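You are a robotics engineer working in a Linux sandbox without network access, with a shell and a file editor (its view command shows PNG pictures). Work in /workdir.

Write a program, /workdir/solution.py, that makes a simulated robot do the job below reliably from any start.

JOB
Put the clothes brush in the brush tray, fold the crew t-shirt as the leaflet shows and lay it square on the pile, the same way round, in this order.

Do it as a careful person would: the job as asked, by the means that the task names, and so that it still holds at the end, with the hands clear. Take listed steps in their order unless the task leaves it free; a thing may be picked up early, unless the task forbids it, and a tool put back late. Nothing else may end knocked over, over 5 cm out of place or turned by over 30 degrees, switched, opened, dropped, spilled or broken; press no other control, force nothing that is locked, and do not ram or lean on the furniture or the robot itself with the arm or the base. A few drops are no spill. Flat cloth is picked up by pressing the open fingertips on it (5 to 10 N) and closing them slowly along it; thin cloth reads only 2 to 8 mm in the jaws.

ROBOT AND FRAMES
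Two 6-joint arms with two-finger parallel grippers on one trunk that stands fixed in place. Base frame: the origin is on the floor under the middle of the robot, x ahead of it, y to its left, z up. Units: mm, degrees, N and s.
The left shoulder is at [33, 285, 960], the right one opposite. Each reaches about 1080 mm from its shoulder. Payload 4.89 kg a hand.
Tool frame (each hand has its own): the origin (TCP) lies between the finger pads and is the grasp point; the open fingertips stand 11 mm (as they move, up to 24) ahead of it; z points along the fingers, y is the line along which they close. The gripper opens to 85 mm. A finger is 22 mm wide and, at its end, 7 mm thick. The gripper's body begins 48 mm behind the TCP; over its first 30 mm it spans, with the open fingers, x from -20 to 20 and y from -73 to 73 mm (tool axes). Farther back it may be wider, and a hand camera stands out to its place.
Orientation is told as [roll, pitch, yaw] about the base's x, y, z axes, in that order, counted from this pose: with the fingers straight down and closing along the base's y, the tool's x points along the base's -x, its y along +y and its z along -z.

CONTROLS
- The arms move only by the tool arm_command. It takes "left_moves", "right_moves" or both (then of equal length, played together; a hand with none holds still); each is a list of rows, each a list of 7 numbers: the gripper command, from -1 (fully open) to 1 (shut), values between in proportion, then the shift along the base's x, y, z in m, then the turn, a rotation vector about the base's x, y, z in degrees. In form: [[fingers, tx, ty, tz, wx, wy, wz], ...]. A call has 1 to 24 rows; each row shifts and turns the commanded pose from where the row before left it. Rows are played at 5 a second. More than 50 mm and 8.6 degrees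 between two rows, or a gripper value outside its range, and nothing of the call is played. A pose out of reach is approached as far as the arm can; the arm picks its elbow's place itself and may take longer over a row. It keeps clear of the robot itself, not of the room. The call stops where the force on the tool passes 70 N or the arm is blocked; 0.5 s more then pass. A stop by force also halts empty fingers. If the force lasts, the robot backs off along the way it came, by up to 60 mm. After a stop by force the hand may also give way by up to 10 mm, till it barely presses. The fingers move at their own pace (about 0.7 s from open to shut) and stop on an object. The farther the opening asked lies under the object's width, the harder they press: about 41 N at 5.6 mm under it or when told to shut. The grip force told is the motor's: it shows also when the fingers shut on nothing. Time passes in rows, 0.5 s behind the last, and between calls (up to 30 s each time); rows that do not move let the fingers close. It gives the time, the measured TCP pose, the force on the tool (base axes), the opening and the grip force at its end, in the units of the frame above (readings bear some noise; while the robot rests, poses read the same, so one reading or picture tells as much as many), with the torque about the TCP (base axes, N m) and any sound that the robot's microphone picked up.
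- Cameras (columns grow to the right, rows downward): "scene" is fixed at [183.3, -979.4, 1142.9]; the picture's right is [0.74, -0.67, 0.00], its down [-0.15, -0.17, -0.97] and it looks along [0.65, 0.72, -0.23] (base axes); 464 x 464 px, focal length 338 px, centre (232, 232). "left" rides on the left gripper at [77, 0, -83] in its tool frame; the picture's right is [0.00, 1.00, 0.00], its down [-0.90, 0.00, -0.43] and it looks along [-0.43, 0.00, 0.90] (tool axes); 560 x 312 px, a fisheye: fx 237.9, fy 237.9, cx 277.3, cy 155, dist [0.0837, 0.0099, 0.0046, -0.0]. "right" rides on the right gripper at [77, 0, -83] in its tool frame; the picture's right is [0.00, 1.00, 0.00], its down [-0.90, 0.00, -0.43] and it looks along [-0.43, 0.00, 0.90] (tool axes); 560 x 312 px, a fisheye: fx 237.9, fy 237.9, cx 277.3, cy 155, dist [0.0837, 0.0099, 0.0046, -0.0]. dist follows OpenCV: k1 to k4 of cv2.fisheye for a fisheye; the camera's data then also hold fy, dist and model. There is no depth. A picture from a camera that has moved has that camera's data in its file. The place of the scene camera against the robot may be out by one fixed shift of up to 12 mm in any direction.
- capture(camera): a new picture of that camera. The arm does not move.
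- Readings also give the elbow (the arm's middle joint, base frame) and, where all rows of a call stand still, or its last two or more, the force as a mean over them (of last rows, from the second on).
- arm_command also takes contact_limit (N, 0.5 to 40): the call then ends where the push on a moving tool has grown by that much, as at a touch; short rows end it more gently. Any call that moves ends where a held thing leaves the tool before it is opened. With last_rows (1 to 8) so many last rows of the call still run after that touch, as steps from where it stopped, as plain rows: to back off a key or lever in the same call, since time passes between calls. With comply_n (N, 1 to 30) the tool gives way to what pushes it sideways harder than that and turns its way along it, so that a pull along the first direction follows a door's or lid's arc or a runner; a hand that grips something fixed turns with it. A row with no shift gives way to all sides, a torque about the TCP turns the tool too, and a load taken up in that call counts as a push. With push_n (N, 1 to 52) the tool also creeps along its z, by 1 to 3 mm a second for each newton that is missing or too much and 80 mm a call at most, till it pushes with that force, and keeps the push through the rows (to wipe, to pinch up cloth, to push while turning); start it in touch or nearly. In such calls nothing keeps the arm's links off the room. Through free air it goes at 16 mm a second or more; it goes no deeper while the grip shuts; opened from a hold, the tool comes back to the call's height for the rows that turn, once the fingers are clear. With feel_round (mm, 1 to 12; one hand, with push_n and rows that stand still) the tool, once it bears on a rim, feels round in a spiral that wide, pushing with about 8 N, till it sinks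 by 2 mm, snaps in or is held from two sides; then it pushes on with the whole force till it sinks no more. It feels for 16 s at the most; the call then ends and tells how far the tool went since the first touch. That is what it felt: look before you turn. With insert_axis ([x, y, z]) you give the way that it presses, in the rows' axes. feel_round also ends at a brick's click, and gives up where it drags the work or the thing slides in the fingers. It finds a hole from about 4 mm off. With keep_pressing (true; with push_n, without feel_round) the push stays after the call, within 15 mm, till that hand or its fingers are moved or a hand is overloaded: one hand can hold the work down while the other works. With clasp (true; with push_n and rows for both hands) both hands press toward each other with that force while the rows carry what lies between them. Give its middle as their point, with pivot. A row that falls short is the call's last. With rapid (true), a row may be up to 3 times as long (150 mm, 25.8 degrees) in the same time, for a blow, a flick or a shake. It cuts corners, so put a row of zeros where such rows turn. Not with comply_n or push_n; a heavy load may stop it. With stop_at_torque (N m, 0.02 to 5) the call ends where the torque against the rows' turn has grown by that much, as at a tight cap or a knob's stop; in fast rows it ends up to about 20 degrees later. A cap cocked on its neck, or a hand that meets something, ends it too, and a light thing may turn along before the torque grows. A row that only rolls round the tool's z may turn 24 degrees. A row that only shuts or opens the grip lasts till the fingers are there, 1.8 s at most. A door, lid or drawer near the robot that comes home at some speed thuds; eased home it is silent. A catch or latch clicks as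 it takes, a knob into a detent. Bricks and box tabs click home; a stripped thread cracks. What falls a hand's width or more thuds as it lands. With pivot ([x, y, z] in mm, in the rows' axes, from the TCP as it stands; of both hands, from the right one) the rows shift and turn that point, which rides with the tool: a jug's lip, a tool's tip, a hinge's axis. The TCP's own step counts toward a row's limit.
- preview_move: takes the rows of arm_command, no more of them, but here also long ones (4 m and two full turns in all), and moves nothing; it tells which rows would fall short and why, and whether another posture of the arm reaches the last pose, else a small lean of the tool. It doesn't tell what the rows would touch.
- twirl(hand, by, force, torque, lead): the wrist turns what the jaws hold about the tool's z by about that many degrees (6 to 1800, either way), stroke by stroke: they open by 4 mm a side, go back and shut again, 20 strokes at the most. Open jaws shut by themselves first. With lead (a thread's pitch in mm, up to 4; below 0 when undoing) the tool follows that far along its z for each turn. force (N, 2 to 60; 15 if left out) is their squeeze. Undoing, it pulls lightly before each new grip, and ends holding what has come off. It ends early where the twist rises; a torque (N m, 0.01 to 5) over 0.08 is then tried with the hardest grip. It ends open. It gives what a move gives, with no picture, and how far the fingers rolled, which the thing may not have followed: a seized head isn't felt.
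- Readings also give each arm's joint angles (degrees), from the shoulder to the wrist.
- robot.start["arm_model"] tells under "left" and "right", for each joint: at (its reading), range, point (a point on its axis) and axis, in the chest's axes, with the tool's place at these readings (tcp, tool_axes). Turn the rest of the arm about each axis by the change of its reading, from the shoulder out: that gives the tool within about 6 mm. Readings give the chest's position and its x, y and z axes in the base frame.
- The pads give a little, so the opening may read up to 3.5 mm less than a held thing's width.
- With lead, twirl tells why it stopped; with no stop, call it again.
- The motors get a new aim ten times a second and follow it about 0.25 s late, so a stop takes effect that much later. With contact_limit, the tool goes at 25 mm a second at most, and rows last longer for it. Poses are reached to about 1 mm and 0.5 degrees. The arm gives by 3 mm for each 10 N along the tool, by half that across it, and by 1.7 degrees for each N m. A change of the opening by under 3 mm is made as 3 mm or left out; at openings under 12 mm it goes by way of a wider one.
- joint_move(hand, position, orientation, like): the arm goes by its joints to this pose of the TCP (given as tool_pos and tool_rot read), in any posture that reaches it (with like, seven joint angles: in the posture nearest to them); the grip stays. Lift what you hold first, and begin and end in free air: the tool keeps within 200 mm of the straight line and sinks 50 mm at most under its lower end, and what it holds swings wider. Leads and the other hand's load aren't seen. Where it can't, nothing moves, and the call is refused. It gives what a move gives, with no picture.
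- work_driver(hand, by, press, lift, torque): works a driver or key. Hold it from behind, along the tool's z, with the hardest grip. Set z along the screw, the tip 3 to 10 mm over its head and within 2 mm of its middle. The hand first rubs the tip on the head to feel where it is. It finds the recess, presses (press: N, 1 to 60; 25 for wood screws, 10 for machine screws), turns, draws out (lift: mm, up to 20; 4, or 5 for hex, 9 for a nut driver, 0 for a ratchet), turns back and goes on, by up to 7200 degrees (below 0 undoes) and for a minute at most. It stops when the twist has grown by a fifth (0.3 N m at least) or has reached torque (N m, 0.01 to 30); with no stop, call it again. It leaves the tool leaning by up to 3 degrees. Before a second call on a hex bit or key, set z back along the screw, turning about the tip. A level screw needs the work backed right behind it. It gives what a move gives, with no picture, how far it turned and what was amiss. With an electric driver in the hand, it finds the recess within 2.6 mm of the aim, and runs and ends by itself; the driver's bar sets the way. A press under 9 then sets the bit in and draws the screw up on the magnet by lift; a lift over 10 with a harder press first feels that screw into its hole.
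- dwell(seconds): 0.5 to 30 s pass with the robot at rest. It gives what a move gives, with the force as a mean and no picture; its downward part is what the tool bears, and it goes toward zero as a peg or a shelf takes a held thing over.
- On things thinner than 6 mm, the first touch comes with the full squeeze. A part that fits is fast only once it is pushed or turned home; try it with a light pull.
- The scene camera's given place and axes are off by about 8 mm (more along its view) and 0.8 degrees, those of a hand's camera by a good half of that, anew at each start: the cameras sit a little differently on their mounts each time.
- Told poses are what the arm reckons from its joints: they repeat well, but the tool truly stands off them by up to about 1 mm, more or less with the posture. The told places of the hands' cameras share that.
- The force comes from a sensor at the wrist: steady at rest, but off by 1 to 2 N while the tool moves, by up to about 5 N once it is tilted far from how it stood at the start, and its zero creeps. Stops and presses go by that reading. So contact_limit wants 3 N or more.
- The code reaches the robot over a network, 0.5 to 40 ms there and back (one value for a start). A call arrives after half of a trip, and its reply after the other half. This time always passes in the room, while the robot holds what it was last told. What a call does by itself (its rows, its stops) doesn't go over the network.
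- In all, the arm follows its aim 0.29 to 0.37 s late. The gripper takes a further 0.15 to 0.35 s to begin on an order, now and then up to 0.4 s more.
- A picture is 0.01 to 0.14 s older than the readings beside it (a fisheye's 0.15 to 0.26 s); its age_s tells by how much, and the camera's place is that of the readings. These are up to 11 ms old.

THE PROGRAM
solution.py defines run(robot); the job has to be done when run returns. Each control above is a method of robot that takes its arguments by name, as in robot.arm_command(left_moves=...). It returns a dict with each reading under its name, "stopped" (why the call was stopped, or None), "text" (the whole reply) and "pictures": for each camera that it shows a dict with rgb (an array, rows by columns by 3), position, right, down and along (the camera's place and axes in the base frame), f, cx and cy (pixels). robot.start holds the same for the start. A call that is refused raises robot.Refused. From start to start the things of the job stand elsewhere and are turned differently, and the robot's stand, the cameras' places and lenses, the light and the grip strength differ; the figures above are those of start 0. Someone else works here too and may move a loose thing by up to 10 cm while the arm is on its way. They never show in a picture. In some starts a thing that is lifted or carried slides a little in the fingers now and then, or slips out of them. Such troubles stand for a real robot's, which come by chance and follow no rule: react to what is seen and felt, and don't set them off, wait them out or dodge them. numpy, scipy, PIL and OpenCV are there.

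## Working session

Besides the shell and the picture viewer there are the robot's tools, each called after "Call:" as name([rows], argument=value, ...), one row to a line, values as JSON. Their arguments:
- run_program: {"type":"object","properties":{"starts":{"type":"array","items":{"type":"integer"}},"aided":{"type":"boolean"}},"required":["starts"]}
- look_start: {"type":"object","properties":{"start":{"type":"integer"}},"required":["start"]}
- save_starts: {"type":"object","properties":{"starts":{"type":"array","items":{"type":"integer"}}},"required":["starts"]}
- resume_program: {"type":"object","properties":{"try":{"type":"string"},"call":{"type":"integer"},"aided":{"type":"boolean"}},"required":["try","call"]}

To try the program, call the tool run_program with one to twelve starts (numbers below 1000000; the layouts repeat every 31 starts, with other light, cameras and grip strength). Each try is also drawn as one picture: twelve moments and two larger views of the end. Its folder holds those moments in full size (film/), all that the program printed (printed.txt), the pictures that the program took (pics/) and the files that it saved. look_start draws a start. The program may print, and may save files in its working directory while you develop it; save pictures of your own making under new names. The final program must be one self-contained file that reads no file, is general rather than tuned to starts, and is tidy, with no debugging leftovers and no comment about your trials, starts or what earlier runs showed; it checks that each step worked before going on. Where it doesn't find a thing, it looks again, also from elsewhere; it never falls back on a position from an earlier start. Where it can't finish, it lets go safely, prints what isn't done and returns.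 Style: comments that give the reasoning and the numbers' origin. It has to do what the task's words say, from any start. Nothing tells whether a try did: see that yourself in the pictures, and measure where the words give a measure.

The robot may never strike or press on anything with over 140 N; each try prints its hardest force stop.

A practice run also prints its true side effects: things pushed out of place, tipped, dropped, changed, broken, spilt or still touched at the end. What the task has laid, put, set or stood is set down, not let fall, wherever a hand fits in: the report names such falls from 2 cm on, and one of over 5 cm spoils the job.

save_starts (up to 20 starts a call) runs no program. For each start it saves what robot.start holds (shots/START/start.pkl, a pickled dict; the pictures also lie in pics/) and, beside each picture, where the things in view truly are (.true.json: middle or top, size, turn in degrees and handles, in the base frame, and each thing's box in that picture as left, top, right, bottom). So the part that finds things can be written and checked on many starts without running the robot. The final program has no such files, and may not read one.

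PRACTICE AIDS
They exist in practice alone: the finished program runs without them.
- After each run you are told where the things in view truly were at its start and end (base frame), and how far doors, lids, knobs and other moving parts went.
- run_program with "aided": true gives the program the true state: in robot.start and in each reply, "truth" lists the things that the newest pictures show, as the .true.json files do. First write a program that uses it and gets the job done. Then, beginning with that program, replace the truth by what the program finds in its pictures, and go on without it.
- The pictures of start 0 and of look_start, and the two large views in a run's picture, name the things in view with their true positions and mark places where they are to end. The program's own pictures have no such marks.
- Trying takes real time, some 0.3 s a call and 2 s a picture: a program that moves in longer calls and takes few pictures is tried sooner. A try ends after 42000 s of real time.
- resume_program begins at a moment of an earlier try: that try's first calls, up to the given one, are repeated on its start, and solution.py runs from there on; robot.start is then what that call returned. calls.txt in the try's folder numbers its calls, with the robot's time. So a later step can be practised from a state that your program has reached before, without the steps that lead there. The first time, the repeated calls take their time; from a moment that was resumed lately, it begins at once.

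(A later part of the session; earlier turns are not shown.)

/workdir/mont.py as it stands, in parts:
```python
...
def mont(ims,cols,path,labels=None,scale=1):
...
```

```bash
cd /workdir; sed -n 330,620p job.py
```

```text
        ways = []
        for part in (0.55, 1.0):
            right = arms.tip('right') + part * (hem - arms.tip('right'))
            dx = -ahead + (lead + ahead) * (0.3 if part < 1 else 1)
            left = right + (dx, math.sqrt(apart ** 2 - dx ** 2), 3)
            swing = math.degrees(math.asin((dx + ahead) / apart))
            ways.append({'left': (left, leaning('left', left, 72 - swing)), 'right': (right, leaning('right', right, -30 - swing))})
        arms.move(*ways, step=36)
        rep(arms, 'far')
        angle = bearing(left - right) - 5.8
        frame = Frame(*left[:2], angle)
        frame = Frame(*frame(-145, -62), angle)
        travel, spin, tilt, sweep = V['g1']
        back = -travel * at(frame.across, 0.0)
        end = right + back + 4 * UP
        arms.move({'right': (right + 0.45 * back + 45 * UP,)},
                  {'right': (end, leaning('right', end, spin - swing, angle - 75, least=tilt))}, step=30)
        if sweep:
            self.let_go('right', gap=24, onward=-sweep * frame.across)
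            self.let_go('left', gap=30)
        else:
            self.let_go(*HANDS, gap=30)
        return self.measure(spread_outline, [*frame.origin, angle, 140, 140, -HALF, LENGTH, 0, 0],
                            [40, 40, 6, 25, 40, 12, 15, 12, 12], TABLE + 6)

    def fold_near_side(self, p):
        arms, frame = self.arms, Frame(*p[:3])
        far_top, far_hem, near_hem, length, du, dv = p[3:]
        near_top = np.clip(0.6 * far_top - 1.6 * WIDTH / 2, -152, -128)
        near_end = np.clip(far_hem - far_top + near_top, -168, -118)
        line = frame(near_top, 37), frame(near_end, length)
        gap, depth, room, tilt, sweep = V['g3']
        inward = frame.angle - 90
        rims = {'left': frame(-TOP_EDGE[-1][0] - du + 2, TOP_EDGE[-1][1] + dv + 5), 'right': frame(near_hem, length - 18)}
        yaws = {'left': frame.angle - 180, 'right': frame.angle}
        spots, goals = {}, {}
        for hand, more, beyond in (('left', 8, 15), ('right', 0, -8)):
            deep = max(depth + more, self.edge + room + gap / 2 - rims[hand][0])
            spots[hand] = bite(hand, rims[hand], inward, deep, gap, 2, yaws[hand])
            if rims[hand][0] < self.edge + 12:
                spots[hand].rim = None
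            goals[hand] = at(mirrored(rims[hand] + deep * frame.across, *line) + beyond * frame.across, TABLE + 25)
            log('  rim', rims[hand], 'deep', deep)
        log('  near', near_top, near_end)
        self.pinch(spots)
        middle, end = {}, {}
        for hand in HANDS:
            start, goal = arms.tip(hand), goals[hand]
            end[hand] = (goal, leaning(hand, goal, yaws[hand], inward, least=-tilt))
            middle[hand] = ((start + goal) / 2 + 0.36 * np.linalg.norm(goal - start) * UP, tool(yaws[hand]))
        arms.move(middle, end, step=38)
        self.let_go(*HANDS, gap=26, onward=sweep * frame.across)
        return self.measure(folded_outline, [*p[:3], far_top, far_hem, near_top, near_end, length, length],
                            [20, 20, 3, 8, 8, 25, 25, 8, 8], TABLE + 9)

    def slide(self, frame, goal, points, layers, floor=TABLE, gap=24, yaw=0.0, force=5.5, **options):
        """Press on the cloth at points (hand -> (u, v)) and move it, as one piece, from frame to goal."""
        arms = self.arms
        pivot = np.mean(list(points.values()), 0)
        spin = goal.angle - frame.angle
        count = max(1, math.ceil(abs(spin) / 16))
        frames = []
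        for part in np.linspace(0, 1, count + 1):
            turned = Frame(0, 0, frame.angle + part * spin)
            frames.append(Frame(*frame(*pivot) + part * (goal(*pivot) - frame(*pivot)) - turned(*pivot), turned.angle))
        tracks = {}
        for hand, point in points.items():
            places = [at(each(*point), floor) for each in frames]
            toward = bearing(max(places, key=lambda place: stretch(hand, place, tool())) - BASE[hand])
            tilt = next((t for t in range(0, 46, 2) if all(stretch(hand, place, tool(0, t, toward)) < 800 for place in places)), 46)
            tracks[hand] = [Spot(place, tool(each.angle + yaw, tilt, toward), gap, layers, floor, force=force) for place, each in zip(places, frames)]
            log('  slide', hand, places[0], places[-1], 'tilt', tilt)
        self.press({hand: track[0] for hand, track in tracks.items()})
        depth = {hand: arms.tip(hand) - track[0].tip for hand, track in tracks.items()}
        arms.move(*[{hand: (track[k].tip + depth[hand], track[k].turn) for hand, track in tracks.items()} for k in range(1, count + 1)],
                  step=32, batch=7, **options)
        rep(arms, '  slid'); self.peek(*points)
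        arms.go(**{hand: (arms.tip(hand) + 70 * UP,) for hand in points})
        if options:
            arms.aim['right'] = arms.pose('right')

    def draw_near(self, p):
        frame = Frame(*p[:3])
        far_top, far_end, near_top, near_end, far_length, length = p[3:]
        skew = math.degrees(math.atan2(near_top - near_end, length))
        goal = Frame(self.edge + 5 - near_top, self.pile_side() + 10 + max(far_length, length), 90 + skew)
        self.slide(frame, goal, {'left': (near_top + 22, 85), 'right': (near_end + 22, length - 45)}, 4, gap=30, yaw=-90)
        return self.measure(folded_outline, [*goal.origin, goal.angle, *p[3:]], [30, 30, 4, 8, 8, 12, 12, 8, 8], TABLE + 9)

    def shoulder_spots(self, frame, p):
        kind, slant, gap, depth = V['g5'][:4]
        spots, held = {}, {}
        for hand, side, corner in (('left', 1, p[3]), ('right', -1, p[5])):
            u = {'collar': 80 * side, 'slope': corner - 24 * side, 'corner': corner - 2 * side}[kind]
            inward = frame.angle - 180 - side * slant
            spots[hand] = bite(hand, frame(u, top_edge(u) + 2 * (kind == 'corner')), inward, depth, gap, 4, frame.angle - 90 - side * slant, least=16)
            held[hand] = vec(u, top_edge(u)) + depth * vec(-side * math.sin(math.radians(slant)), math.cos(math.radians(slant)))
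        return spots, held

    def fold_in_half(self, p):
        arms, flat = self.arms, Frame(*p[:3])
        far_top, far_end, near_top, near_end, far_length, near_length = p[3:]
        length = (far_length + near_length) / 2
        kind, slant, gap, depth, slack, spin, wipe = V['g5']
        for gather in range(0, 150, 10):
            frame = Frame(*flat(0, gather), flat.angle)
            spots, held = self.shoulder_spots(frame, p)
            if reaches('right', spots['right'].tip, spots['right'].turn) and spots['right'].turn[2, 2] < -math.cos(math.radians(42)):
                break
        log('  gather', gather, 'tilts', [round(math.degrees(math.acos(-s.turn[2, 2]))) for s in spots.values()])
        if gather:
            self.press({'left': Spot(flat(0, 85), tool(-90), 55, 3), 'right': Spot(flat(0, 540), tool(0), 30, 2)})
            arms.go(left=(arms.tip('left') - at(gather * flat.up, 0.0),), step=25)
            arms.go(**{hand: (arms.tip(hand) + 70 * UP,) for hand in HANDS})
            pictures = self.look(left=eye_at(at(frame(0, 40), 1050), 0, -10))
            q = fit_outline(pictures, lambda q: Frame(*q)(*np.transpose([(far_top, 110), *shoulders(far_top, near_top), (near_top, 110)])),
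                            [*frame.origin, frame.angle], [20, 20, 5], TABLE + 6)[0]
            log('  gathered', frame.origin, q); scene(arms)
            frame = Frame(*q)
            spots, held = self.shoulder_spots(frame, p)
        self.pinch(spots, closer=gap / 2 * math.sin(math.radians(slant)))
        down = np.mean([v for _, v in held.values()])
        across = {hand: frame.of(arms.tip(hand))[0] - side * slack / 2 for hand, side in zip(HANDS, (1, -1))}
        aside = (far_end + near_end - far_top - near_top) / 2
        land = flat.of([flat.origin[0], self.pile_side() + 75 + down])[1]
        while stretch('left', at(flat(across['left'], land), TABLE + 30), tool(0, 28, -30)) > 800:
            land -= 10
        fold = land + down + 12 - FOLDED_LENGTH
        high = FOLDED_LENGTH - down - 20

        def way(v, height, part):
            poses = {}
            for hand, side in zip(HANDS, (1, -1)):
                tip = at(flat(across[hand] + aside * part, v), TABLE + height)
                yaw = flat.angle - 90 - side * (slant - spin * min(1, 1.4 * part))
                poses[hand] = (tip, leaning(hand, tip, yaw, -30 if hand == 'left' else 55 + 20 * part, least=16 if hand == 'left' else 25))
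            return poses

        arms.move(way(max(fold - 165, gather + 30), high, 0.3), way(fold - 15, high, 0.6), step=42)
        rep(arms, 'apex')
        wanted = fold + length - 12 - FOLDED_LENGTH
        offsets = np.concatenate([edge_offsets(arms.picture(hand), flat(np.linspace(near_end + 30, far_end - 30, 8), wanted),
                                               np.tile(-flat.up, (8, 1)), TABLE + 5, 70) for hand in HANDS])
        log('  hem', wanted, offsets); scene(arms)
        if np.isfinite(offsets).sum() > 2:
            land += np.nanmedian(offsets)
        end = way(land, 30, 1)
        arms.move(end, step=36)
        self.let_go(*HANDS, gap=30, onward=-V['sweep'] * flat.up)
        origin = flat(aside, land + down + 12)
        guess = [*origin, flat.angle - 180, -near_top, -(near_top + near_end) / 2 + aside / 2, -far_top, -(far_top + far_end) / 2 + aside / 2, FOLDED_LENGTH, FOLDED_LENGTH]
        p = self.measure_packet(guess, [25, 30, 4, 10, 10, 10, 10, 25, 25])
        if wipe:
            self.smooth(p)
            p = self.measure_packet(p, [25, 30, 4, 10, 10, 10, 10, 25, 25])
        return p

    def smooth(self, p):
        arms, frame = self.arms, Frame(*p[:3])
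        hold = Spot(frame(0, min(p[7:]) - 28), tool(0, 12, -90), 14, 5, force=8)
        for side in (1, -1):
            start, end = frame(55 * side, 125), frame(125 * side, -5)
            yaw = bearing(start - end)
            self.press({'right': Spot(start, tool(yaw - 90, 10, 90), 14, 9, force=3), **({'left': hold} if side == 1 else {})})
            arms.go(right=(at(end, arms.tip('right')[2]),), step=25)
            rep(arms, '  wiped')
            arms.go(right=(arms.tip('right') + 50 * UP,))
        arms.go(left=(arms.tip('left') + 70 * UP,))

    def turn_round(self, p):
        frame, pile = Frame(*p[:3]), self.pile
        middle, length = np.mean(p[3:7]), np.mean(p[7:])
        points = {'left': (middle + V['g6'], length - 28), 'right': (middle - V['g6'], 82)}
        centre = pile(-(PILE_WIDTH / 2 + 188), 181)
        centre[1] = max(centre[1], -130)
        turned = Frame(0, 0, pile.angle)
        while True:
            goal = Frame(*centre - turned(middle, length / 2), pile.angle)
            if stretch('right', at(goal(*points['right']), TABLE), tool(0, 20, 25)) < 800:
                break
            centre[0] -= 5
        self.slide(frame, goal, points, 7, gap=14)
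        p = self.measure_packet([*goal.origin, goal.angle, *p[3:]], [30, 30, 6, 8, 8, 8, 8, 8, 8])
        self.learn_print(p)
        return p

    def learn_print(self, p):
        frame = Frame(*p[:3])
        self.middle = vec(np.mean(p[3:7]), np.mean(p[7:]) / 2)
        self.print_patch = chest(self.last_view, frame, TABLE + 15, 0)

    def home(self):
        """Where the packet's frame belongs."""
        return Frame(*self.pile(0, 181) - Frame(0, 0, self.pile.angle)(*self.middle), self.pile.angle)

    def lift_onto_pile(self, p):
        arms, frame, home = self.arms, Frame(*p[:3]), self.home()
        right_top, right_end, _, _, length, _ = p[3:]
        how, gap, depth = V['g7']
        spots = {'right': bite('right', frame(right_top, 85), frame.angle + 90, depth, gap, 8, frame.angle)}
        if how == 'fold':
            spots['left'] = bite('left', frame(right_end - 45, length), frame.angle, depth, gap, 8, frame.angle + 90)
        elif how == 'side':
            spots['left'] = bite('left', frame(right_end, length - 32), frame.angle + 90, depth, gap, 8, frame.angle)
        else:
            spots = {'right': bite('right', frame((right_top + right_end) / 2, 190), frame.angle + 90, depth, gap, 8, frame.angle)}
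            arms.go(left=eye_at(vec(600, frame(0, 180)[1] + 250, 1150), -90, 30))
        self.pinch(spots)
        held = {hand: frame.of(arms.tip(hand)) - (gap / 2 if how != 'fold' or hand == 'right' else 0, 0) for hand in spots}
        if how == 'fold':
            held['left'][1] -= gap / 2
        yaws = {'left': 90 * (how == 'fold'), 'right': 0}

        def between(part):
            return Frame(*frame.origin + part * (home.origin - frame.origin), frame.angle + part * (home.angle - frame.angle))

        def way(part, z):
            each = between(part)
            tips = {hand: at(each(*frame.of(arms.tip(hand))), z) if part < 0.3 else at(each(*held[hand]), z) for hand in spots}
            return {hand: (tips[hand], leaning(hand, tips[hand], each.angle + yaws[hand])) for hand in spots}

        share = next((part for part in np.arange(1, 0.3, -0.02) if 'left' not in spots or
                      stretch('left', (tip := way(part, PILE_TOP + 22)['left'][0]), tool(0, 42, bearing(tip - BASE['left']) + 8)) < 800), 0.3)
        log('  share', share)
        high = PILE_TOP + (95 if how == 'one' else 45)
        arms.move(way(0.02, high), way(max(0.3, share - 0.15), high - 8), way(share, PILE_TOP + 20), step=30)
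        self.let_go(*spots, gap=40)
        return between(share)

    def see_packet(self, guess):
        pictures = self.look(left=eye_at(vec(620, max(self.pile(0, 180)[1] + 450, 60), 1050), -90, 30), right=self.over_pile(guess))
        frame, match = find_chest(pictures[1], self.print_patch, guess, self.pile)
        log('  guess', guess.origin, guess.angle, 'print', frame.origin, frame.angle, match, 'home', self.home().origin, self.home().angle)
        rep(self.arms, '  measured'); scene(self.arms); logtruth(self.arms, 'folded')
        return frame if match > 0.5 else guess

    def square_up(self, frame):
        arms, home = self.arms, self.home()
        for attempt in range(3):
            frame = self.see_packet(frame)
            way, spin = home(*self.middle) - frame(*self.middle), math.radians(home.angle - frame.angle)
            if np.linalg.norm(way) + 200 * abs(spin) < 12 or attempt == 2:
                break
            pull = heading(bearing(vec(way @ frame.across, -way @ frame.up)))
            arm = np.clip(125 ** 2 * spin / np.linalg.norm(way), -105, 105)
            point = self.middle + arm * vec(-pull[1], pull[0])
            while abs(point[0] - self.middle[0]) < 108 and 95 < point[1] < 2 * self.middle[1] - 35:
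                point += 4 * pull
            gap, push = V['g8']
            self.slide(frame, home, {'right': point}, 8, PILE_TOP - 2, gap, yaw=-90 * (abs(pull[0]) > 0.7), **({'push_n': 5} if push else {}))
            frame = home

    def inspect(self):
        self.look(right=(at(self.pile(0, 620), 860), tool(self.pile.angle, 45, self.pile.angle), 85))
        self.arms.go(right=REST['right'])


def variant(n):
    k = [0, 7, 9, 19, 1, 14, 3, 10, 24, 6, 2, 23].index(n)
    return dict(
        sh=(157, 150)[k % 2],
        g1=((140, -30, 40, 0), (150, -60, 40, 40), (140, -30, 20, 50))[k % 3],
        g3=((32, 26, 16, 40, 0), (40, 30, 16, 20, 45), (32, 26, 30, 40, 45), (26, 20, 16, 20, 0))[k % 4],
        g5=(('collar', 15, 40, 34, 0, 30, 0), ('collar', 15, 32, 27, 0, 30, 1), ('slope', 24, 40, 34, 0, 48, 0), ('slope', 24, 32, 26, 12, 48, 1),
            ('slope', 24, 40, 46, 0, 48, 1), ('slope', 24, 28, 22, 0, 48, 0), ('corner', 50, 40, 38, 0, 100, 0), ('slope', 35, 36, 30, 0, 0, 0),
            ('corner', 50, 40, 38, 0, 0, 1), ('corner', 50, 34, 32, 0, -60, 0), ('slope', 30, 36, 30, 0, 55, 1), ('slope', 30, 36, 30, 10, 55, 0))[k],
        sweep=(0, 0, 45, 0, 45, 0, 45, 45, 0, 0, 45, 0)[k], g6=(0, 30)[k // 2 % 2],
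        g7=(('fold', 50, 40), ('side', 50, 40), ('fold', 40, 46), ('side', 40, 32), ('one', 50, 40), ('side', 40, 46))[k % 6],
        g8=((30, 0), (70, 1), (70, 0), (30, 1))[k % 4])


V = variant(start_no() % 31)


def run(robot):
    job = Job(robot)
    log(V)
    try:
        job.survey()
        job.stow_brush()
        home = job.tray.centre.copy()
        job.shift_tray(vec(home[0], job.left_end - 85))
        job.locate_pile()
        p = job.spread()
        for step in (job.fold_near_side, job.draw_near, job.fold_in_half, job.turn_round, job.lift_onto_pile, job.square_up):
            log('==', step.__name__)
            p = step(p)
        job.inspect()
        job.look_into_tray(); job.shift_tray(home)
    except (GiveUp, robot.Refused) as trouble:
        print('Not done:', trouble); log('Not done:', trouble)
```

```bash
cd /workdir; cat show.py mont.py; ls runs/016_start71 runs/016_start71/pics runs/016_start71/film; cat runs/016_start71/log.txt | cut -c1-260
```

```text
from core import *
import oldlib as L, glob
from mont import mont
def topview(pics,z=745,x0=540,x1=1200,y0=-450,y1=560,mm=1.6):
    X,Y=np.meshgrid(np.arange(x1,x0,-mm),np.arange(y1,y0,-mm),indexing='ij');P=np.stack([X,Y,np.full_like(X,z)],-1)
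    best=np.full(X.shape,1e9);out=np.zeros(X.shape+(3,),np.uint8)
    for p in pics:
        o=L.ortho(p,z,x0,x1,y0,y1,mm);d=np.linalg.norm(P-p['position'],axis=-1)
        uv=L.project(p,P)
        bad=(uv[...,1]>182)&((abs(uv[...,0]-190)<60+(uv[...,1]-182))&(uv[...,0]<212)|(abs(uv[...,0]-370)<60+(uv[...,1]-182))&(uv[...,0]>350))|(uv[...,1]>290)|(uv[...,1]<0)|(uv[...,0]<0)|(uv[...,0]>559)
        d=d+bad*1e4;m=d<best;out[m]=o[m];best[m]=d[m]
    im=L.grid(out[...,::-1],x1,y1,mm)
    px=lambda q:(int(round((y1-q[1])/mm)),int(round((x1-q[0])/mm)))
    return im,px
def overlay(im,px,corners=None,pts=None,marks=()):
    if corners is not None: cv2.polylines(im,[np.array([px(c) for c in corners])],False,(0,255,0),1)
    if pts is not None:
        for q in pts: cv2.circle(im,px(q),1,(255,0,255),-1)
    for q in marks: cv2.drawMarker(im,px(q),(255,255,255),cv2.MARKER_TILTED_CROSS,9,1)
    return im
import sys,cv2,numpy as np
def mont(ims,cols,path,labels=None,scale=1):
    ims=[cv2.resize(i,None,fx=scale,fy=scale,interpolation=cv2.INTER_AREA if scale<1 else cv2.INTER_CUBIC) if scale!=1 else i.copy() for i in ims]
    h=max(i.shape[0] for i in ims);w=max(i.shape[1] for i in ims)
    rows=(len(ims)+cols-1)//cols
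    M=np.zeros((rows*h,cols*w,3),np.uint8)
    for k,i in enumerate(ims):
        if i.ndim==2:i=cv2.cvtColor(i,cv2.COLOR_GRAY2BGR)
        if labels: 
            cv2.putText(i,str(labels[k]),(4,18),0,0.6,(0,0,0),4);cv2.putText(i,str(labels[k]),(4,18),0,0.6,(0,255,255),1)
        M[k//cols*h:k//cols*h+i.shape[0],k%cols*w:k%cols*w+i.shape[1]]=i
    cv2.imwrite(path,M)
if __name__=='__main__':
    out,cols,scale=sys.argv[1],int(sys.argv[2]),float(sys.argv[3])
    fs=sys.argv[4:]
    mont([cv2.imread(f) for f in fs],cols,out,[f.split('/')[-1][:-4] for f in fs],scale)
runs/016_start71:
calls.txt
film
film.png
log.txt
pics
printed.txt
solution.py

runs/016_start71/film:
00_0s.png
01_25s.png
02_49s.png
03_85s.png
04_108s.png
05_125s.png
06_142s.png
07_163s.png
08_186s.png
09_219s.png
10_242s.png
11_271s.png

runs/016_start71/pics:
000_left.json
000_left.png
000_right.json
000_right.png
000_scene.json
000_scene.png
002_left.json
002_left.png
003_right.json
003_right.png
006_left.json
006_left.png
007_right.json
007_right.png
009_left.json
009_left.png
010_right.json
010_right.png
012_left.json
012_left.png
013_right.json
013_right.png
015_left.json
015_left.png
016_right.json
016_right.png
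020_right.json
020_right.png
032_left.json
032_left.png
033_right.json
033_right.png
036_right.json
036_right.png
050_left.json
050_left.png
051_right.json
051_right.png
056_left.json
056_left.png
064_left.json
064_left.png
072_left.json
072_left.png
081_left.json
081_left.png
083_left.json
083_left.png
084_right.json
084_right.png
087_right.json
087_right.png
089_left.json
089_left.png
090_right.json
090_right.png
093_left.json
093_left.png
100_left.json
100_left.png
101_right.json
101_right.png
104_left.json
104_left.png
105_right.json
105_right.png
106_scene.json
106_scene.png
111_right.json
111_right.png
112_scene.json
112_scene.png
117_right.json
117_right.png
118_scene.json
118_scene.png
120_left.json
120_left.png
121_scene.json
121_scene.png
124_left.json
124_left.png
125_right.json
125_right.png
126_scene.json
126_scene.png
129_right.json
129_right.png
132_left.json
132_left.png
133_right.json
133_right.png
137_left.json
137_left.png
138_right.json
138_right.png
139_scene.json
139_scene.png
141_left.json
141_left.png
142_right.json
142_right.png
143_scene.json
143_scene.png
146_left.json
146_left.png
147_right.json
147_right.png
148_scene.json
148_scene.png
154_left.json
154_left.png
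155_right.json
155_right.png
156_scene.json
156_scene.png
159_left.json
159_left.png
160_right.json
160_right.png
161_scene.json
161_scene.png
164_left.json
164_left.png
165_right.json
165_right.png
169_left.json
169_left.png
170_right.json
170_right.png
174_left.json
174_left.png
175_right.json
175_right.png
176_scene.json
176_scene.png
178_left.json
178_left.png
179_right.json
179_right.png
180_scene.json
180_scene.png
182_left.json
182_left.png
183_right.json
183_right.png
184_scene.json
184_scene.png
187_left.json
187_left.png
188_right.json
188_right.png
189_scene.json
189_scene.png
198_left.json
198_left.png
199_right.json
199_right.png
200_scene.json
200_scene.png
203_left.json
203_left.png
204_right.json
204_right.png
205_scene.json
205_scene.png
209_right.json
209_right.png
210_left.json
210_left.png
212_right.json
212_right.png
213_left.json
213_left.png
217_right.json
217_right.png
218_left.json
218_left.png
219_scene.json
219_scene.png
221_right.json
221_right.png
222_left.json
222_left.png
223_scene.json
223_scene.png
227_left.json
227_left.png
228_right.json
228_right.png
229_scene.json
229_scene.png
233_right.json
233_right.png
234_scene.json
234_scene.png
237_left.json
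237_left.png
238_right.json
238_right.png
239_scene.json
239_scene.png
241_right.json
241_right.png
245_left.json
245_left.png
253_left.json
253_left.png
{'sh': 157, 'g1': (140, -30, 20, 50), 'g3': (32, 26, 30, 40, 45), 'g5': ('slope', 24, 40, 34, 0, 48, 0), 'sweep': 45, 'g6': 30, 'g7': ('fold', 40, 46), 'g8': (70, 0)}
mount [0.14, 0.04, 0.11, 0.97, 0.65, 0.45] [-0.03, 0.12, 0.13, 1.06, -0.27, 0.03] table 600.0 700.0
brush [ 826.5 -431.9  812. ] 13.392498016357422
   truth {'name': 'clothes brush', 'centre': [833.0, -436.0, 796.0], 'size': [42.0, 130.0, 33.0], 'yaw': -76.0, 'tilt': 0, 'foot_top_z': [779.0, 812.0]}
brush grip t=21.1 real=86 l:[ 559.7  559.9 1080. ] F[0.0, -0.4, -0.1] gap 85.3/0.0 r:[ 830.  -436.7  788.6] F[0.7, -0.3, 0.4] gap 41.5/28.4 
   !off right stopped in row 2 (right hand): the held thing left the tool; the commanded pose is now the [ 830.1 -438.   840. ] [ 829.7 -436.6  840.3]
brush down t=25.3 real=102 l:[ 559.6  560.  1080. ] F[-0.3, -0.2, -0.2] gap 85.3/0.0 r:[ 691.3 -237.9  779.5] F[0.1, -0.4, 0.0] gap 0.0/19.6 
brush [ 828.  -431.9  812. ] 13.392496109008789
   truth {'name': 'clothes brush', 'centre': [833.0, -437.0, 796.0], 'size': [42.0, 130.0, 33.0], 'yaw': -76.0, 'tilt': 0, 'foot_top_z': [779.0, 812.0]}
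brush grip t=41.8 real=156 l:[ 559.6  559.6 1080. ] F[0.2, 0.0, -0.4] gap 85.3/0.0 r:[ 829.7 -439.1  788. ] F[-0.2, 0.0, 0.3] gap 41.5/28.4 
   !off right stopped in row 12 (right hand): the force on the tool changed by as much as was asked; the [ 692. -238.  735.] [ 691.4 -238.4  748.9]
brush down t=48.7 real=183 l:[ 559.6  559.6 1080. ] F[0.1, -0.1, -0.4] gap 85.3/0.0 r:[ 691.4 -238.4  748.9] F[-0.2, -0.3, 1.3] gap 41.5/28.5 stopped in row 12 (right hand): the force on the tool changed by as much as was asked; the commanded pose now lies on 
brush [ 691.6 -240.8  775. ] 0.0
   truth {'name': 'clothes brush', 'centre': [694.0, -238.0, 756.0], 'size': [42.0, 130.0, 33.0], 'yaw': -90.0, 'tilt': 0, 'foot_top_z': [740.0, 773.0]}
brush grip t=68.2 real=240 l:[ 694.1 -236.4  751.5] F[-0.2, -0.3, 0.0] gap 42.2/28.5 r:[ 560.5 -620.6 1079. ] F[0.0, 0.2, -0.1] gap 85.3/0.0 
tray [684.9 381.6] 101.30993270874023
   !off left stopped in row 11 (left hand): the force on the tool changed by as much as was asked; the  [686.3 374.7 739. ] [686.5 374.4 756.5]
brush down t=79.0 real=279 l:[686.5 374.4 756.5] F[0.1, 0.1, -1.0] gap 42.2/28.7 r:[ 560.5 -620.6 1079. ] F[-0.5, 0.1, -0.2] gap 85.3/0.0 stopped in row 11 (left hand): the force on the tool changed by as much as was asked; the commanded pose now lies on the r
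tray [685.9 376. ] 101.09372329711914 [189.6 101.7] brush (array([688.6, 374.4, 775. ]), -79.04593658447266)
   truth {'name': 'clothes brush', 'centre': [686.0, 374.0, 760.0], 'size': [42.0, 130.0, 33.0], 'yaw': -168.0, 'tilt': 0, 'foot_top_z': [744.0, 777.0]}
   truth {'name': 'brush tray', 'centre': [684.0, 375.0, 751.0], 'size': [95.0, 180.0, 22.0], 'yaw': 11.0, 'tilt': 0, 'foot_top_z': [740.0, 762.0]}
tray grip t=90.2 real=314 l:[668.6 463.3 749.7] F[-0.7, -0.2, 0.7] gap 2.7/24.0 r:[ 560.3 -620.4 1079.2] F[0.3, 0.2, 0.2] gap 85.3/0.1 
tray [685.8 612.6] 100.88552665710449 [180.  103.1] brush (array([687.6, 613.8, 775. ]), -78.959059715271)
   truth {'name': 'clothes brush', 'centre': [686.0, 613.0, 760.0], 'size': [42.0, 130.0, 33.0], 'yaw': -169.0, 'tilt': 0, 'foot_top_z': [744.0, 777.0]}
   truth {'name': 'brush tray', 'centre': [684.0, 615.0, 751.0], 'size': [95.0, 180.0, 22.0], 'yaw': 11.0, 'tilt': 0, 'foot_top_z': [740.0, 762.0]}
pile [ 842.1 -446.7] 2.6089337602436125
   truth {'name': 'folded crew t-shirt', 'centre': [844.0, -448.0, 769.0], 'size': [286.0, 372.0, 20.0], 'yaw': -87.0, 'tilt': 0, 'foot_top_z': [760.0, 779.0]}
   truth {'name': 'folded crew t-shirt', 'centre': [848.0, -441.0, 749.0], 'size': [286.0, 372.0, 20.0], 'yaw': -90.0, 'tilt': 0, 'foot_top_z': [736.0, 762.0]}
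neck [1053.4  112.5] 1.3945247178974938
  press t=113.7 real=470 l:[985.  267.6 746.1] F[-0.2, -0.1, 0.1] gap 40.5/0.4 r:[951.  -27.8 767.5] F[0.2, 1.0, 0.9] gap 39.4/0.0 
  press t=114.6 real=541 l:[985.3 267.7 745.7] F[-0.8, -0.1, 3.6] gap 40.5/0.1 r:[950.8 -27.9 767.2] F[0.0, 1.0, 0.8] gap 39.4/0.0 
  press t=115.5 real=606 l:[985.4 267.5 745.5] F[-1.4, -0.2, 5.8] gap 40.5/0.5 r:[950.6 -27.9 767.6] F[-0.2, 1.1, 0.7] gap 39.4/0.2 
  shut t=117.5 real=795 l:[985.1 266.6 746.8] F[0.9, -1.0, 5.2] gap 4.8/7.4 r:[950.7 -27.7 768.8] F[0.2, 1.4, 0.8] gap 3.1/29.0 
  pinched t=118.7 real=922 l:[984.6 267.  757.1] F[-0.2, -0.1, -1.3] gap 4.4/7.0 r:[950.4 -27.7 783.5] F[0.5, 1.0, -0.9] gap 3.1/28.5 
   truth {'name': 'orange crew t-shirt', 'centre': [848.0, 67.0, 750.0], 'corners': [[879.0, -264.0, 742.0], [1045.0, 199.0, 744.0], [835.0, 422.0, 742.0], [647.0, -48.0, 741.0]], 'top_z': 811.0, 'own_corners': [[927.0, -29.0, 785.0], [773.0, 130.0, 766.0], [8
up t=122.3 real=1303 l:[ 598.5  313.5 1127.3] F[-0.1, -0.4, -1.0] gap 4.4/7.3 r:[ 599.7 -211.2 1188.3] F[0.4, 1.0, -0.8] gap 3.1/28.4 
hang span 585.0 tension 1.5 t=124.3 real=1515 l:[ 448.8  353.2 1127.8] F[-0.4, -1.5, -1.0] gap 4.4/7.0 r:[ 449.3 -230.3 1188.4] F[0.1, 1.5, 0.1] gap 3.1/28.8 
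hang span 595.0 tension 2.2 t=125.2 real=1592 l:[ 448.4  362.9 1127.7] F[-0.5, -2.3, -0.4] gap 4.4/7.1 r:[ 449.8 -230.2 1188.4] F[0.2, 2.1, 0.0] gap 3.1/28.7 
   truth {'name': 'orange crew t-shirt', 'centre': [445.0, 66.0, 978.0], 'corners': [[437.0, -257.0, 822.0], [479.0, -240.0, 1165.0], [469.0, 397.0, 1044.0], [441.0, 376.0, 891.0]], 'top_z': 1213.0, 'own_corners': [[431.0, -221.0, 1199.0], [424.0, -240.0, 912.
edge t=128.6 real=1915 l:[637.9 363.7 782.1] F[-0.5, -2.1, -1.2] gap 4.4/7.2 r:[ 701.2 -229.9  780.9] F[-0.9, 2.1, -0.8] gap 3.1/29.0 
far t=132.2 real=2254 l:[1111.3  363.3  760.2] F[-0.3, -1.3, -2.1] gap 4.4/7.1 r:[1049.3 -230.7  756.9] F[-0.3, 2.5, 0.1] gap 3.1/29.2 
  before letting go t=134.1 real=2419 l:[1111.5  363.3  761.4] F[-0.8, -1.3, -1.7] gap 4.4/6.9 r:[ 912.2 -201.8  761.3] F[1.5, 2.4, 0.6] gap 3.1/28.9 
   truth {'name': 'orange crew t-shirt', 'centre': [907.0, 107.0, 747.0], 'corners': [[975.0, -258.0, 742.0], [1125.0, 376.0, 749.0], [620.0, 284.0, 743.0], [697.0, -214.0, 742.0]], 'top_z': 788.0, 'own_corners': [[892.0, -188.0, 766.0], [769.0, -218.0, 744.0]
  before letting go t=136.6 real=2613 l:[1111.5  363.4  761.6] F[-0.5, 0.2, -1.6] gap 4.4/7.4 r:[ 847.8 -193.   838.5] F[-0.1, 1.3, -0.1] gap 24.5/0.1 
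   truth {'name': 'orange crew t-shirt', 'centre': [910.0, 109.0, 747.0], 'corners': [[980.0, -256.0, 742.0], [1126.0, 376.0, 750.0], [622.0, 286.0, 743.0], [697.0, -211.0, 742.0]], 'top_z': 789.0, 'own_corners': [[889.0, -203.0, 758.0], [768.0, -215.0, 744.0]
  guess [ 983.8  454.8   78.2  140.   140.  -248.   677.     0.     0. ]
  FIT   [ 990.8  422.7   85.   145.    61.8 -233.6  666.1    4.8   20.7] seen 0.87 good 0.75
  measured t=141.9 real=2751 l:[ 689.1  395.8 1194.6] F[0.8, 0.0, -1.0] gap 84.7/0.1 r:[ 689.2 -133.3 1193.7] F[0.5, 0.5, 0.1] gap 85.3/0.1 
   truth {'name': 'orange crew t-shirt', 'centre': [910.0, 109.0, 747.0], 'corners': [[980.0, -256.0, 742.0], [1125.0, 376.0, 756.0], [622.0, 286.0, 743.0], [697.0, -211.0, 742.0]], 'top_z': 789.0, 'own_corners': [[889.0, -203.0, 759.0], [768.0, -215.0, 744.0]
== fold_near_side
  rim [609.2 282. ] deep 36.81256684892776
  rim [ 701.2 -202.4] deep 26
  near -138.5861714610066 -168.0
  rim right [1.7 1.6 1.4]
  press t=147.6 real=2809 l:[628.3 279.7 742.7] F[-0.2, 0.4, 3.6] gap 32.3/0.0 r:[ 709.3 -204.1  741.7] F[-0.9, 0.4, 4.4] gap 31.6/0.1 
  press t=148.6 real=2870 l:[628.5 279.7 742.5] F[-0.7, 0.4, 7.0] gap 32.3/0.9 r:[ 709.1 -203.9  741.5] F[-0.8, -1.0, 6.5] gap 31.6/0.1 
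  shut t=151.1 real=3112 l:[629.1 279.3 743.7] F[-0.1, -0.4, 4.9] gap 4.1/4.3 r:[ 710.4 -204.   743.4] F[1.3, 0.5, 6.2] gap 2.4/29.4 
  pinched t=152.9 real=3273 l:[628.4 279.4 755.2] F[0.5, -0.1, -0.4] gap 2.0/28.9 r:[ 708.3 -204.3  754.7] F[-0.1, 0.6, 0.0] gap 2.4/28.5 
   truth {'name': 'orange crew t-shirt', 'centre': [905.0, 108.0, 747.0], 'corners': [[975.0, -257.0, 742.0], [1119.0, 378.0, 755.0], [641.0, 310.0, 753.0], [707.0, -214.0, 753.0]], 'top_z': 789.0, 'own_corners': [[884.0, -202.0, 758.0], [760.0, -216.0, 745.0]
  before letting go t=156.6 real=3573 l:[1027.2  226.   764.5] F[0.1, 0.0, -0.3] gap 2.0/29.0 r:[ 798.2 -216.   763.8] F[0.1, -1.5, 0.5] gap 2.4/29.1 
   truth {'name': 'orange crew t-shirt', 'centre': [945.0, 104.0, 750.0], 'corners': [[975.0, -257.0, 742.0], [1119.0, 378.0, 755.0], [909.0, 428.0, 747.0], [762.0, -224.0, 742.0]], 'top_z': 789.0, 'own_corners': [[885.0, -202.0, 758.0], [766.0, -218.0, 744.0]
  guess [ 990.8  422.7   85.   145.    61.8 -138.6 -168.   666.1  666.1]
  FIT   [ 988.   419.7   84.7  152.4   63.6 -133.8 -191.5  670.7  660.8] seen 0.98 good 0.8
  measured t=162.6 real=3805 l:[ 688.4  361.7 1193.9] F[-0.1, -0.1, -0.5] gap 84.7/0.1 r:[ 688.7 -175.8 1194.1] F[0.1, 0.3, -0.1] gap 85.3/0.0 
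   truth {'name': 'orange crew t-shirt', 'centre': [945.0, 104.0, 749.0], 'corners': [[976.0, -256.0, 742.0], [1124.0, 376.0, 746.0], [909.0, 428.0, 747.0], [754.0, -220.0, 753.0]], 'top_z': 789.0, 'own_corners': [[885.0, -202.0, 758.0], [764.0, -217.0, 744.0]
== draw_near
  slide left [868.9 345.4 740. ] [634.8 290.7 740. ] tilt 0
  slide right [ 762.3 -177.8  740. ] [ 623.5 -243.1  740. ] tilt 0
  press t=167.8 real=3880 l:[868.3 345.  745.4] F[-1.4, -0.2, 3.8] gap 29.9/0.2 r:[ 761.1 -179.4  745. ] F[-0.7, 0.1, 5.0] gap 29.9/0.5 
  slid t=170.9 real=4158 l:[635.2 291.  745.1] F[1.7, 0.4, 4.3] gap 29.9/0.9 r:[ 622.7 -244.5  744.3] F[1.7, 1.1, 4.9] gap 29.9/0.4 
   truth {'name': 'orange crew t-shirt', 'centre': [762.0, 67.0, 749.0], 'corners': [[619.0, -285.0, 746.0], [853.0, -283.0, 742.0], [889.0, 367.0, 745.0], [631.0, 351.0, 749.0]], 'top_z': 789.0, 'own_corners': [[755.0, -242.0, 757.0], [637.0, -279.0, 742.0], 
  guess [ 738.8  385.1   95.   152.4   63.6 -133.8 -191.5  670.7  660.8]
  FIT   [ 742.2  385.    95.7  154.7   65.3 -129.9 -194.8  672.5  653.6] seen 0.88 good 0.79
  measured t=174.9 real=4260 l:[ 688.7  324.7 1194.1] F[0.0, 0.0, -0.7] gap 85.3/0.0 r:[ 689.1 -213.9 1194. ] F[0.6, 0.5, -0.3] gap 84.7/0.1 
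   truth {'name': 'orange crew t-shirt', 'centre': [762.0, 67.0, 749.0], 'corners': [[620.0, -285.0, 743.0], [853.0, -283.0, 742.0], [888.0, 367.0, 745.0], [633.0, 352.0, 747.0]], 'top_z': 789.0, 'own_corners': [[755.0, -242.0, 757.0], [639.0, -279.0, 744.0], 
== fold_in_half
  gather 0 tilts [17, 17]
  rim left [4.8 5.1 5.5]
  rim right [-2.2 -2.  -2.2]
  press t=181.2 real=4321 l:[871.6 357.4 744.6] F[0.3, 0.0, 1.3] gap 40.5/0.5 r:[645.9 337.5 744.9] F[0.7, 1.1, 1.7] gap 39.4/0.0 
  press t=182.1 real=4391 l:[871.5 357.3 744.6] F[-0.4, -0.3, 3.7] gap 40.5/0.6 r:[645.8 337.7 744.7] F[0.1, 0.2, 5.4] gap 40.1/0.1 
  press t=183.1 real=4464 l:[871.5 357.5 744.5] F[-0.9, 0.1, 5.6] gap 40.5/0.4 r:[645.6 338.1 744.5] F[-0.2, 0.3, 6.6] gap 40.1/0.6 
  shut t=184.8 real=4583 l:[863.7 356.2 746.4] F[0.9, -0.3, 7.4] gap 2.7/28.5 r:[654.  338.3 746.5] F[-0.5, -0.7, 6.0] gap 3.1/28.9 
  pinched t=186.1 real=4657 l:[863.6 356.3 756.8] F[-0.5, -0.5, -0.8] gap 2.7/28.6 r:[653.8 337.9 756. ] F[0.2, 0.9, -0.5] gap 3.1/28.5 
   truth {'name': 'orange crew t-shirt', 'centre': [762.0, 78.0, 749.0], 'corners': [[624.0, -279.0, 743.0], [858.0, -272.0, 742.0], [886.0, 361.0, 754.0], [623.0, 331.0, 758.0]], 'top_z': 786.0, 'own_corners': [[759.0, -232.0, 753.0], [643.0, -273.0, 744.0], 
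apex t=190.1 real=4867 l:[ 836.4  164.3 1023.8] F[0.2, 0.4, -0.2] gap 2.7/28.7 r:[ 627.4  143.7 1023.6] F[0.3, -0.2, 0.9] gap 3.1/28.3 
  hem 531.9010852742381 [ nan  nan  nan  nan  nan  nan  nan  nan 14.9 16.9 14.9 14.2 13.9 14.  14.2 14.8]
   truth {'name': 'orange crew t-shirt', 'centre': [741.0, 92.0, 822.0], 'corners': [[632.0, -184.0, 743.0], [865.0, -163.0, 742.0], [861.0, 194.0, 782.0], [590.0, 151.0, 780.0]], 'top_z': 1042.0, 'own_corners': [[763.0, -129.0, 754.0], [650.0, -177.0, 744.0],
  before letting go t=193.3 real=5043 l:[ 837.5 -159.8  767.8] F[0.2, 1.3, 0.8] gap 2.7/28.4 r:[ 627.7 -180.5  767.8] F[0.6, 0.1, 1.7] gap 3.1/29.6 
   truth {'name': 'orange crew t-shirt', 'centre': [743.0, -35.0, 758.0], 'corners': [[633.0, -218.0, 743.0], [878.0, -192.0, 742.0], [873.0, 104.0, 763.0], [595.0, 89.0, 760.0]], 'top_z': 796.0, 'own_corners': [[776.0, -174.0, 745.0], [651.0, -211.0, 744.0], 
  guess [ 727.3 -239.   -84.3  129.9  123.8 -154.7 -148.6  362.   362. ]
  FIT   [ 734.6 -220.2  -88.4  129.9  123.6 -148.5 -156.5  328.   340.4] seen 0.6 good 0.52
  measured t=200.5 real=5187 l:[ 765.   -60.4 1061.8] F[0.0, -0.1, -0.4] gap 85.3/0.0 r:[ 750.4 -359.8  944.4] F[0.3, -0.3, 1.5] gap 85.3/0.1 
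   truth {'name': 'orange crew t-shirt', 'centre': [743.0, -34.0, 757.0], 'corners': [[605.0, -196.0, 760.0], [877.0, -191.0, 742.0], [873.0, 106.0, 761.0], [595.0, 91.0, 759.0]], 'top_z': 789.0, 'own_corners': [[775.0, -172.0, 745.0], [651.0, -211.0, 744.0], 
== turn_round
  slide left [708.9  85.4 740. ] [ 689.5 -152.3  740. ] tilt 0
  slide right [ 775.1 -137.1  740. ] [910.7 -82.2 740. ] tilt 2
  press t=209.0 real=5290 l:[707.7  84.  747.7] F[-0.6, 0.0, 3.9] gap 13.9/0.2 r:[ 775.  -137.8  749.1] F[-0.5, 0.0, 7.9] gap 13.9/0.2 
  press t=209.9 real=5349 l:[707.8  83.9 747.4] F[-1.0, 0.5, 5.6] gap 13.9/0.9 r:[ 774.7 -137.6  749.4] F[0.0, -0.4, 7.1] gap 13.9/0.5 
  slid t=213.8 real=5617 l:[ 687.7 -152.5  747.5] F[-0.1, 2.4, 4.8] gap 13.9/0.0 r:[910.  -83.2 749.1] F[0.5, -1.7, 5.7] gap 15.0/0.1 
   truth {'name': 'orange crew t-shirt', 'centre': [803.0, -117.0, 756.0], 'corners': [[672.0, -257.0, 762.0], [956.0, -263.0, 756.0], [972.0, 11.0, 743.0], [668.0, 14.0, 761.0]], 'top_z': 791.0, 'own_corners': [[952.0, -91.0, 747.0], [976.0, -216.0, 744.0], [
  guess [ 994.6 -121.2    2.6  129.9  123.6 -148.5 -156.5  328.   340.4]
  FIT   [ 988.5 -143.    -0.3  134.3  132.2 -150.7 -161.8  325.4  334.4] seen 0.82 good 0.71
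  measured t=218.4 real=5713 l:[618.7 149.4 995.6] F[1.2, -0.3, 0.3] gap 85.3/0.0 r:[ 814.3 -187.2 1090.9] F[0.4, -0.2, 0.5] gap 85.3/0.1 
   truth {'name': 'orange crew t-shirt', 'centre': [803.0, -116.0, 756.0], 'corners': [[672.0, -258.0, 760.0], [956.0, -264.0, 755.0], [972.0, 12.0, 742.0], [668.0, 15.0, 759.0]], 'top_z': 790.0, 'own_corners': [[952.0, -88.0, 746.0], [976.0, -216.0, 744.0], [
== lift_onto_pile
  rim right [0.2 0.2 0.4]
  rim left [-2.9 -2.3  nan]
  press t=226.8 real=5828 l:[ 690.1 -229.9  750.2] F[-0.1, -0.2, 8.6] gap 40.5/1.5 r:[ 902.6 -250.2  748. ] F[-1.3, -0.1, 6.0] gap 40.1/0.4 
  shut t=229.0 real=5993 l:[ 689.9 -229.9  751.1] F[0.7, -0.6, 6.1] gap 7.1/24.9 r:[ 902.9 -249.9  750.2] F[-0.4, 0.6, 7.6] gap 8.2/17.3 
  pinched t=230.1 real=6082 l:[ 689.1 -229.5  760.6] F[1.6, -0.3, -0.2] gap 6.8/23.8 r:[ 901.9 -250.6  760. ] F[-0.3, 1.1, 0.9] gap 7.1/15.2 
   truth {'name': 'orange crew t-shirt', 'centre': [803.0, -119.0, 756.0], 'corners': [[681.0, -259.0, 750.0], [982.0, -238.0, 744.0], [973.0, 8.0, 742.0], [669.0, 15.0, 761.0]], 'top_z': 788.0, 'own_corners': [[952.0, -94.0, 747.0], [976.0, -221.0, 744.0], [7
  share 0.5399999999999996
  before letting go t=232.9 real=6286 l:[ 721.6 -403.8  799.1] F[0.6, 2.3, 1.0] gap 6.8/23.0 r:[ 915.  -399.9  797.2] F[0.3, 0.7, 0.0] gap 7.1/15.0 
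   truth {'name': 'orange crew t-shirt', 'centre': [797.0, -262.0, 775.0], 'corners': [[713.0, -430.0, 813.0], [961.0, -414.0, 798.0], [915.0, -72.0, 742.0], [708.0, -86.0, 745.0]], 'top_z': 827.0, 'own_corners': [[931.0, -175.0, 746.0], [964.0, -279.0, 744.0]
== square_up
  guess [ 998.7 -309.1] 1.2554148811895605 print [ 992.9 -274.5] 9.25541488118956 0.6875787973403931 home [1007.4 -450.6] 2.6089337602436125
  measured t=241.4 real=6454 l:[618.2 -61.3 995.7] F[0.9, -0.4, 0.4] gap 85.3/0.0 r:[ 819.4 -370.4 1090.5] F[0.6, -0.1, -0.2] gap 85.3/0.0 
   truth {'name': 'orange crew t-shirt', 'centre': [797.0, -260.0, 774.0], 'corners': [[721.0, -438.0, 799.0], [962.0, -422.0, 781.0], [915.0, -72.0, 742.0], [708.0, -86.0, 744.0]], 'top_z': 833.0, 'own_corners': [[931.0, -174.0, 746.0], [964.0, -279.0, 744.0]
   truth {'name': 'folded crew t-shirt', 'centre': [844.0, -448.0, 769.0], 'size': [286.0, 372.0, 20.0], 'yaw': -87.0, 'tilt': 0, 'foot_top_z': [760.0, 779.0]}
   truth {'name': 'folded crew t-shirt', 'centre': [848.0, -441.0, 749.0], 'size': [286.0, 372.0, 20.0], 'yaw': -90.0, 'tilt': 0, 'foot_top_z': [736.0, 762.0]}
  slide right [ 849.2 -396.3  777. ] [ 850.7 -554.9  777. ] tilt 0
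  press t=245.1 real=6507 l:[618.  -61.3 995.8] F[0.4, -0.4, 0.8] gap 85.3/0.1 r:[ 850.4 -395.7  778.7] F[-0.2, 0.4, 5.3] gap 70.7/1.3 
  slid t=246.8 real=6601 l:[618.1 -61.1 995.8] F[0.4, -0.5, 0.6] gap 85.3/0.1 r:[ 851.2 -554.7  775.9] F[0.1, -0.3, 0.2] gap 70.4/0.1 
   truth {'name': 'orange crew t-shirt', 'centre': [802.0, -274.0, 774.0], 'corners': [[720.0, -446.0, 798.0], [970.0, -442.0, 786.0], [916.0, -75.0, 745.0], [717.0, -89.0, 746.0]], 'top_z': 823.0, 'own_corners': [[933.0, -179.0, 748.0], [964.0, -279.0, 744.0]
  guess [1007.4 -450.6] 2.6089337602436125 print [1007.9 -347.1] 0.10893376024361245 0.4694681763648987 home [1007.4 -450.6] 2.6089337602436125
  measured t=250.2 real=6638 l:[618.1 -60.9 995.7] F[0.5, -0.2, 0.9] gap 85.3/0.2 r:[ 828.3 -515.4 1090.9] F[-0.2, -0.9, 0.4] gap 85.3/0.1 
   truth {'name': 'orange crew t-shirt', 'centre': [802.0, -274.0, 774.0], 'corners': [[720.0, -446.0, 798.0], [970.0, -442.0, 786.0], [916.0, -75.0, 745.0], [717.0, -89.0, 746.0]], 'top_z': 823.0, 'own_corners': [[933.0, -179.0, 748.0], [964.0, -279.0, 744.0]
   truth {'name': 'folded crew t-shirt', 'centre': [844.0, -448.0, 769.0], 'size': [286.0, 372.0, 20.0], 'yaw': -87.0, 'tilt': 0, 'foot_top_z': [760.0, 779.0]}
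   truth {'name': 'folded crew t-shirt', 'centre': [848.0, -441.0, 749.0], 'size': [286.0, 372.0, 20.0], 'yaw': -90.0, 'tilt': 0, 'foot_top_z': [736.0, 762.0]}
   !off right  [ 403.6 -466.6  860. ] [ 467.1 -474.5  892.4]
tray [686.  613.3] 100.71312236785889 [180. 102.] brush (array([687.8, 613.4, 775. ]), -79.21570205688477)
   truth {'name': 'clothes brush', 'centre': [686.0, 613.0, 760.0], 'size': [42.0, 130.0, 33.0], 'yaw': -169.0, 'tilt': 0, 'foot_top_z': [744.0, 777.0]}
   truth {'name': 'brush tray', 'centre': [684.0, 615.0, 751.0], 'size': [95.0, 180.0, 22.0], 'yaw': 11.0, 'tilt': 0, 'foot_top_z': [740.0, 762.0]}
tray grip t=265.2 real=6687 l:[667.8 700.7 749.6] F[-0.2, -0.3, -0.6] gap 2.7/24.2 r:[ 560.5 -620.4 1079.9] F[0.3, 0.0, 0.1] gap 85.3/0.2 
tray [686.  377.2] 101.30993270874023 [190.3 102.8] brush (array([688.5, 373.3, 775. ]), -79.04593849182129)
   truth {'name': 'clothes brush', 'centre': [686.0, 373.0, 760.0], 'size': [42.0, 130.0, 33.0], 'yaw': -169.0, 'tilt': 0, 'foot_top_z': [744.0, 777.0]}
   truth {'name': 'brush tray', 'centre': [684.0, 375.0, 751.0], 'size': [95.0, 180.0, 22.0], 'yaw': 11.0, 'tilt': 0, 'foot_top_z': [740.0, 762.0]}
```

View /workdir/start0/pics/000_scene.png

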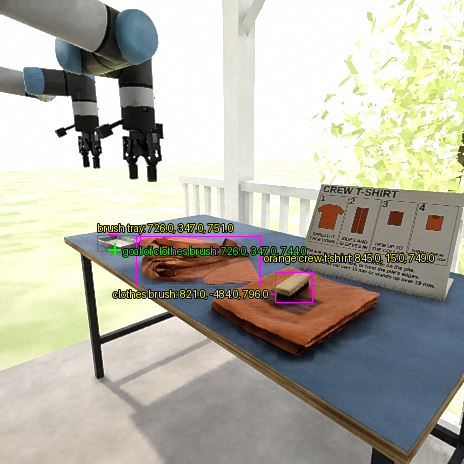

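```bash
cd /workdir; cat > post.py <<'EOF'
# views of the packet: post.py RUN out starts...   (single-hand top views after the flip)
import sys,glob,json
from show import topview,mont,L
import numpy as np,cv2
run,out=sys.argv[1:3];ims=[];lab=[]
for s in sys.argv[3:]:
    fs=sorted(glob.glob(f'runs/{run}_start{s}/pics/*.png'))
    for a,b,c in zip(fs,fs[1:],fs[2:]):
        if a.endswith('left.png') and b.endswith('right.png') and c.endswith('scene.png') and '000' not in a:
            pa,pb=[json.load(open(f[:-4]+'.json'))['position'] for f in (a,b)]
            if 1130<pa[2]<1200 and pb[2]<1060:
                im=cv2.imread(a);im2=cv2.imread(b)
                ims+=[cv2.resize(im[20:290,130:430],None,fx=1.5,fy=1.5,interpolation=cv2.INTER_CUBIC),cv2.resize(im2[0:270,130:430],None,fx=1.5,fy=1.5,interpolation=cv2.INTER_CUBIC)];lab+=[s,s];break
mont(ims,4,out,lab)
EOF
python post.py 016 v/p1.png 62 69 71 81 63 76;python post.py 016 v/p2.png 72 86 68 64 85; ls v | head -100
```

```text
a.png
b.png
leaf.png
left0.png
left12.png
left24.png
p1.png
p2.png
right0.png
right12.png
right24.png
scene0.png
scene12.png
scene24.png
```

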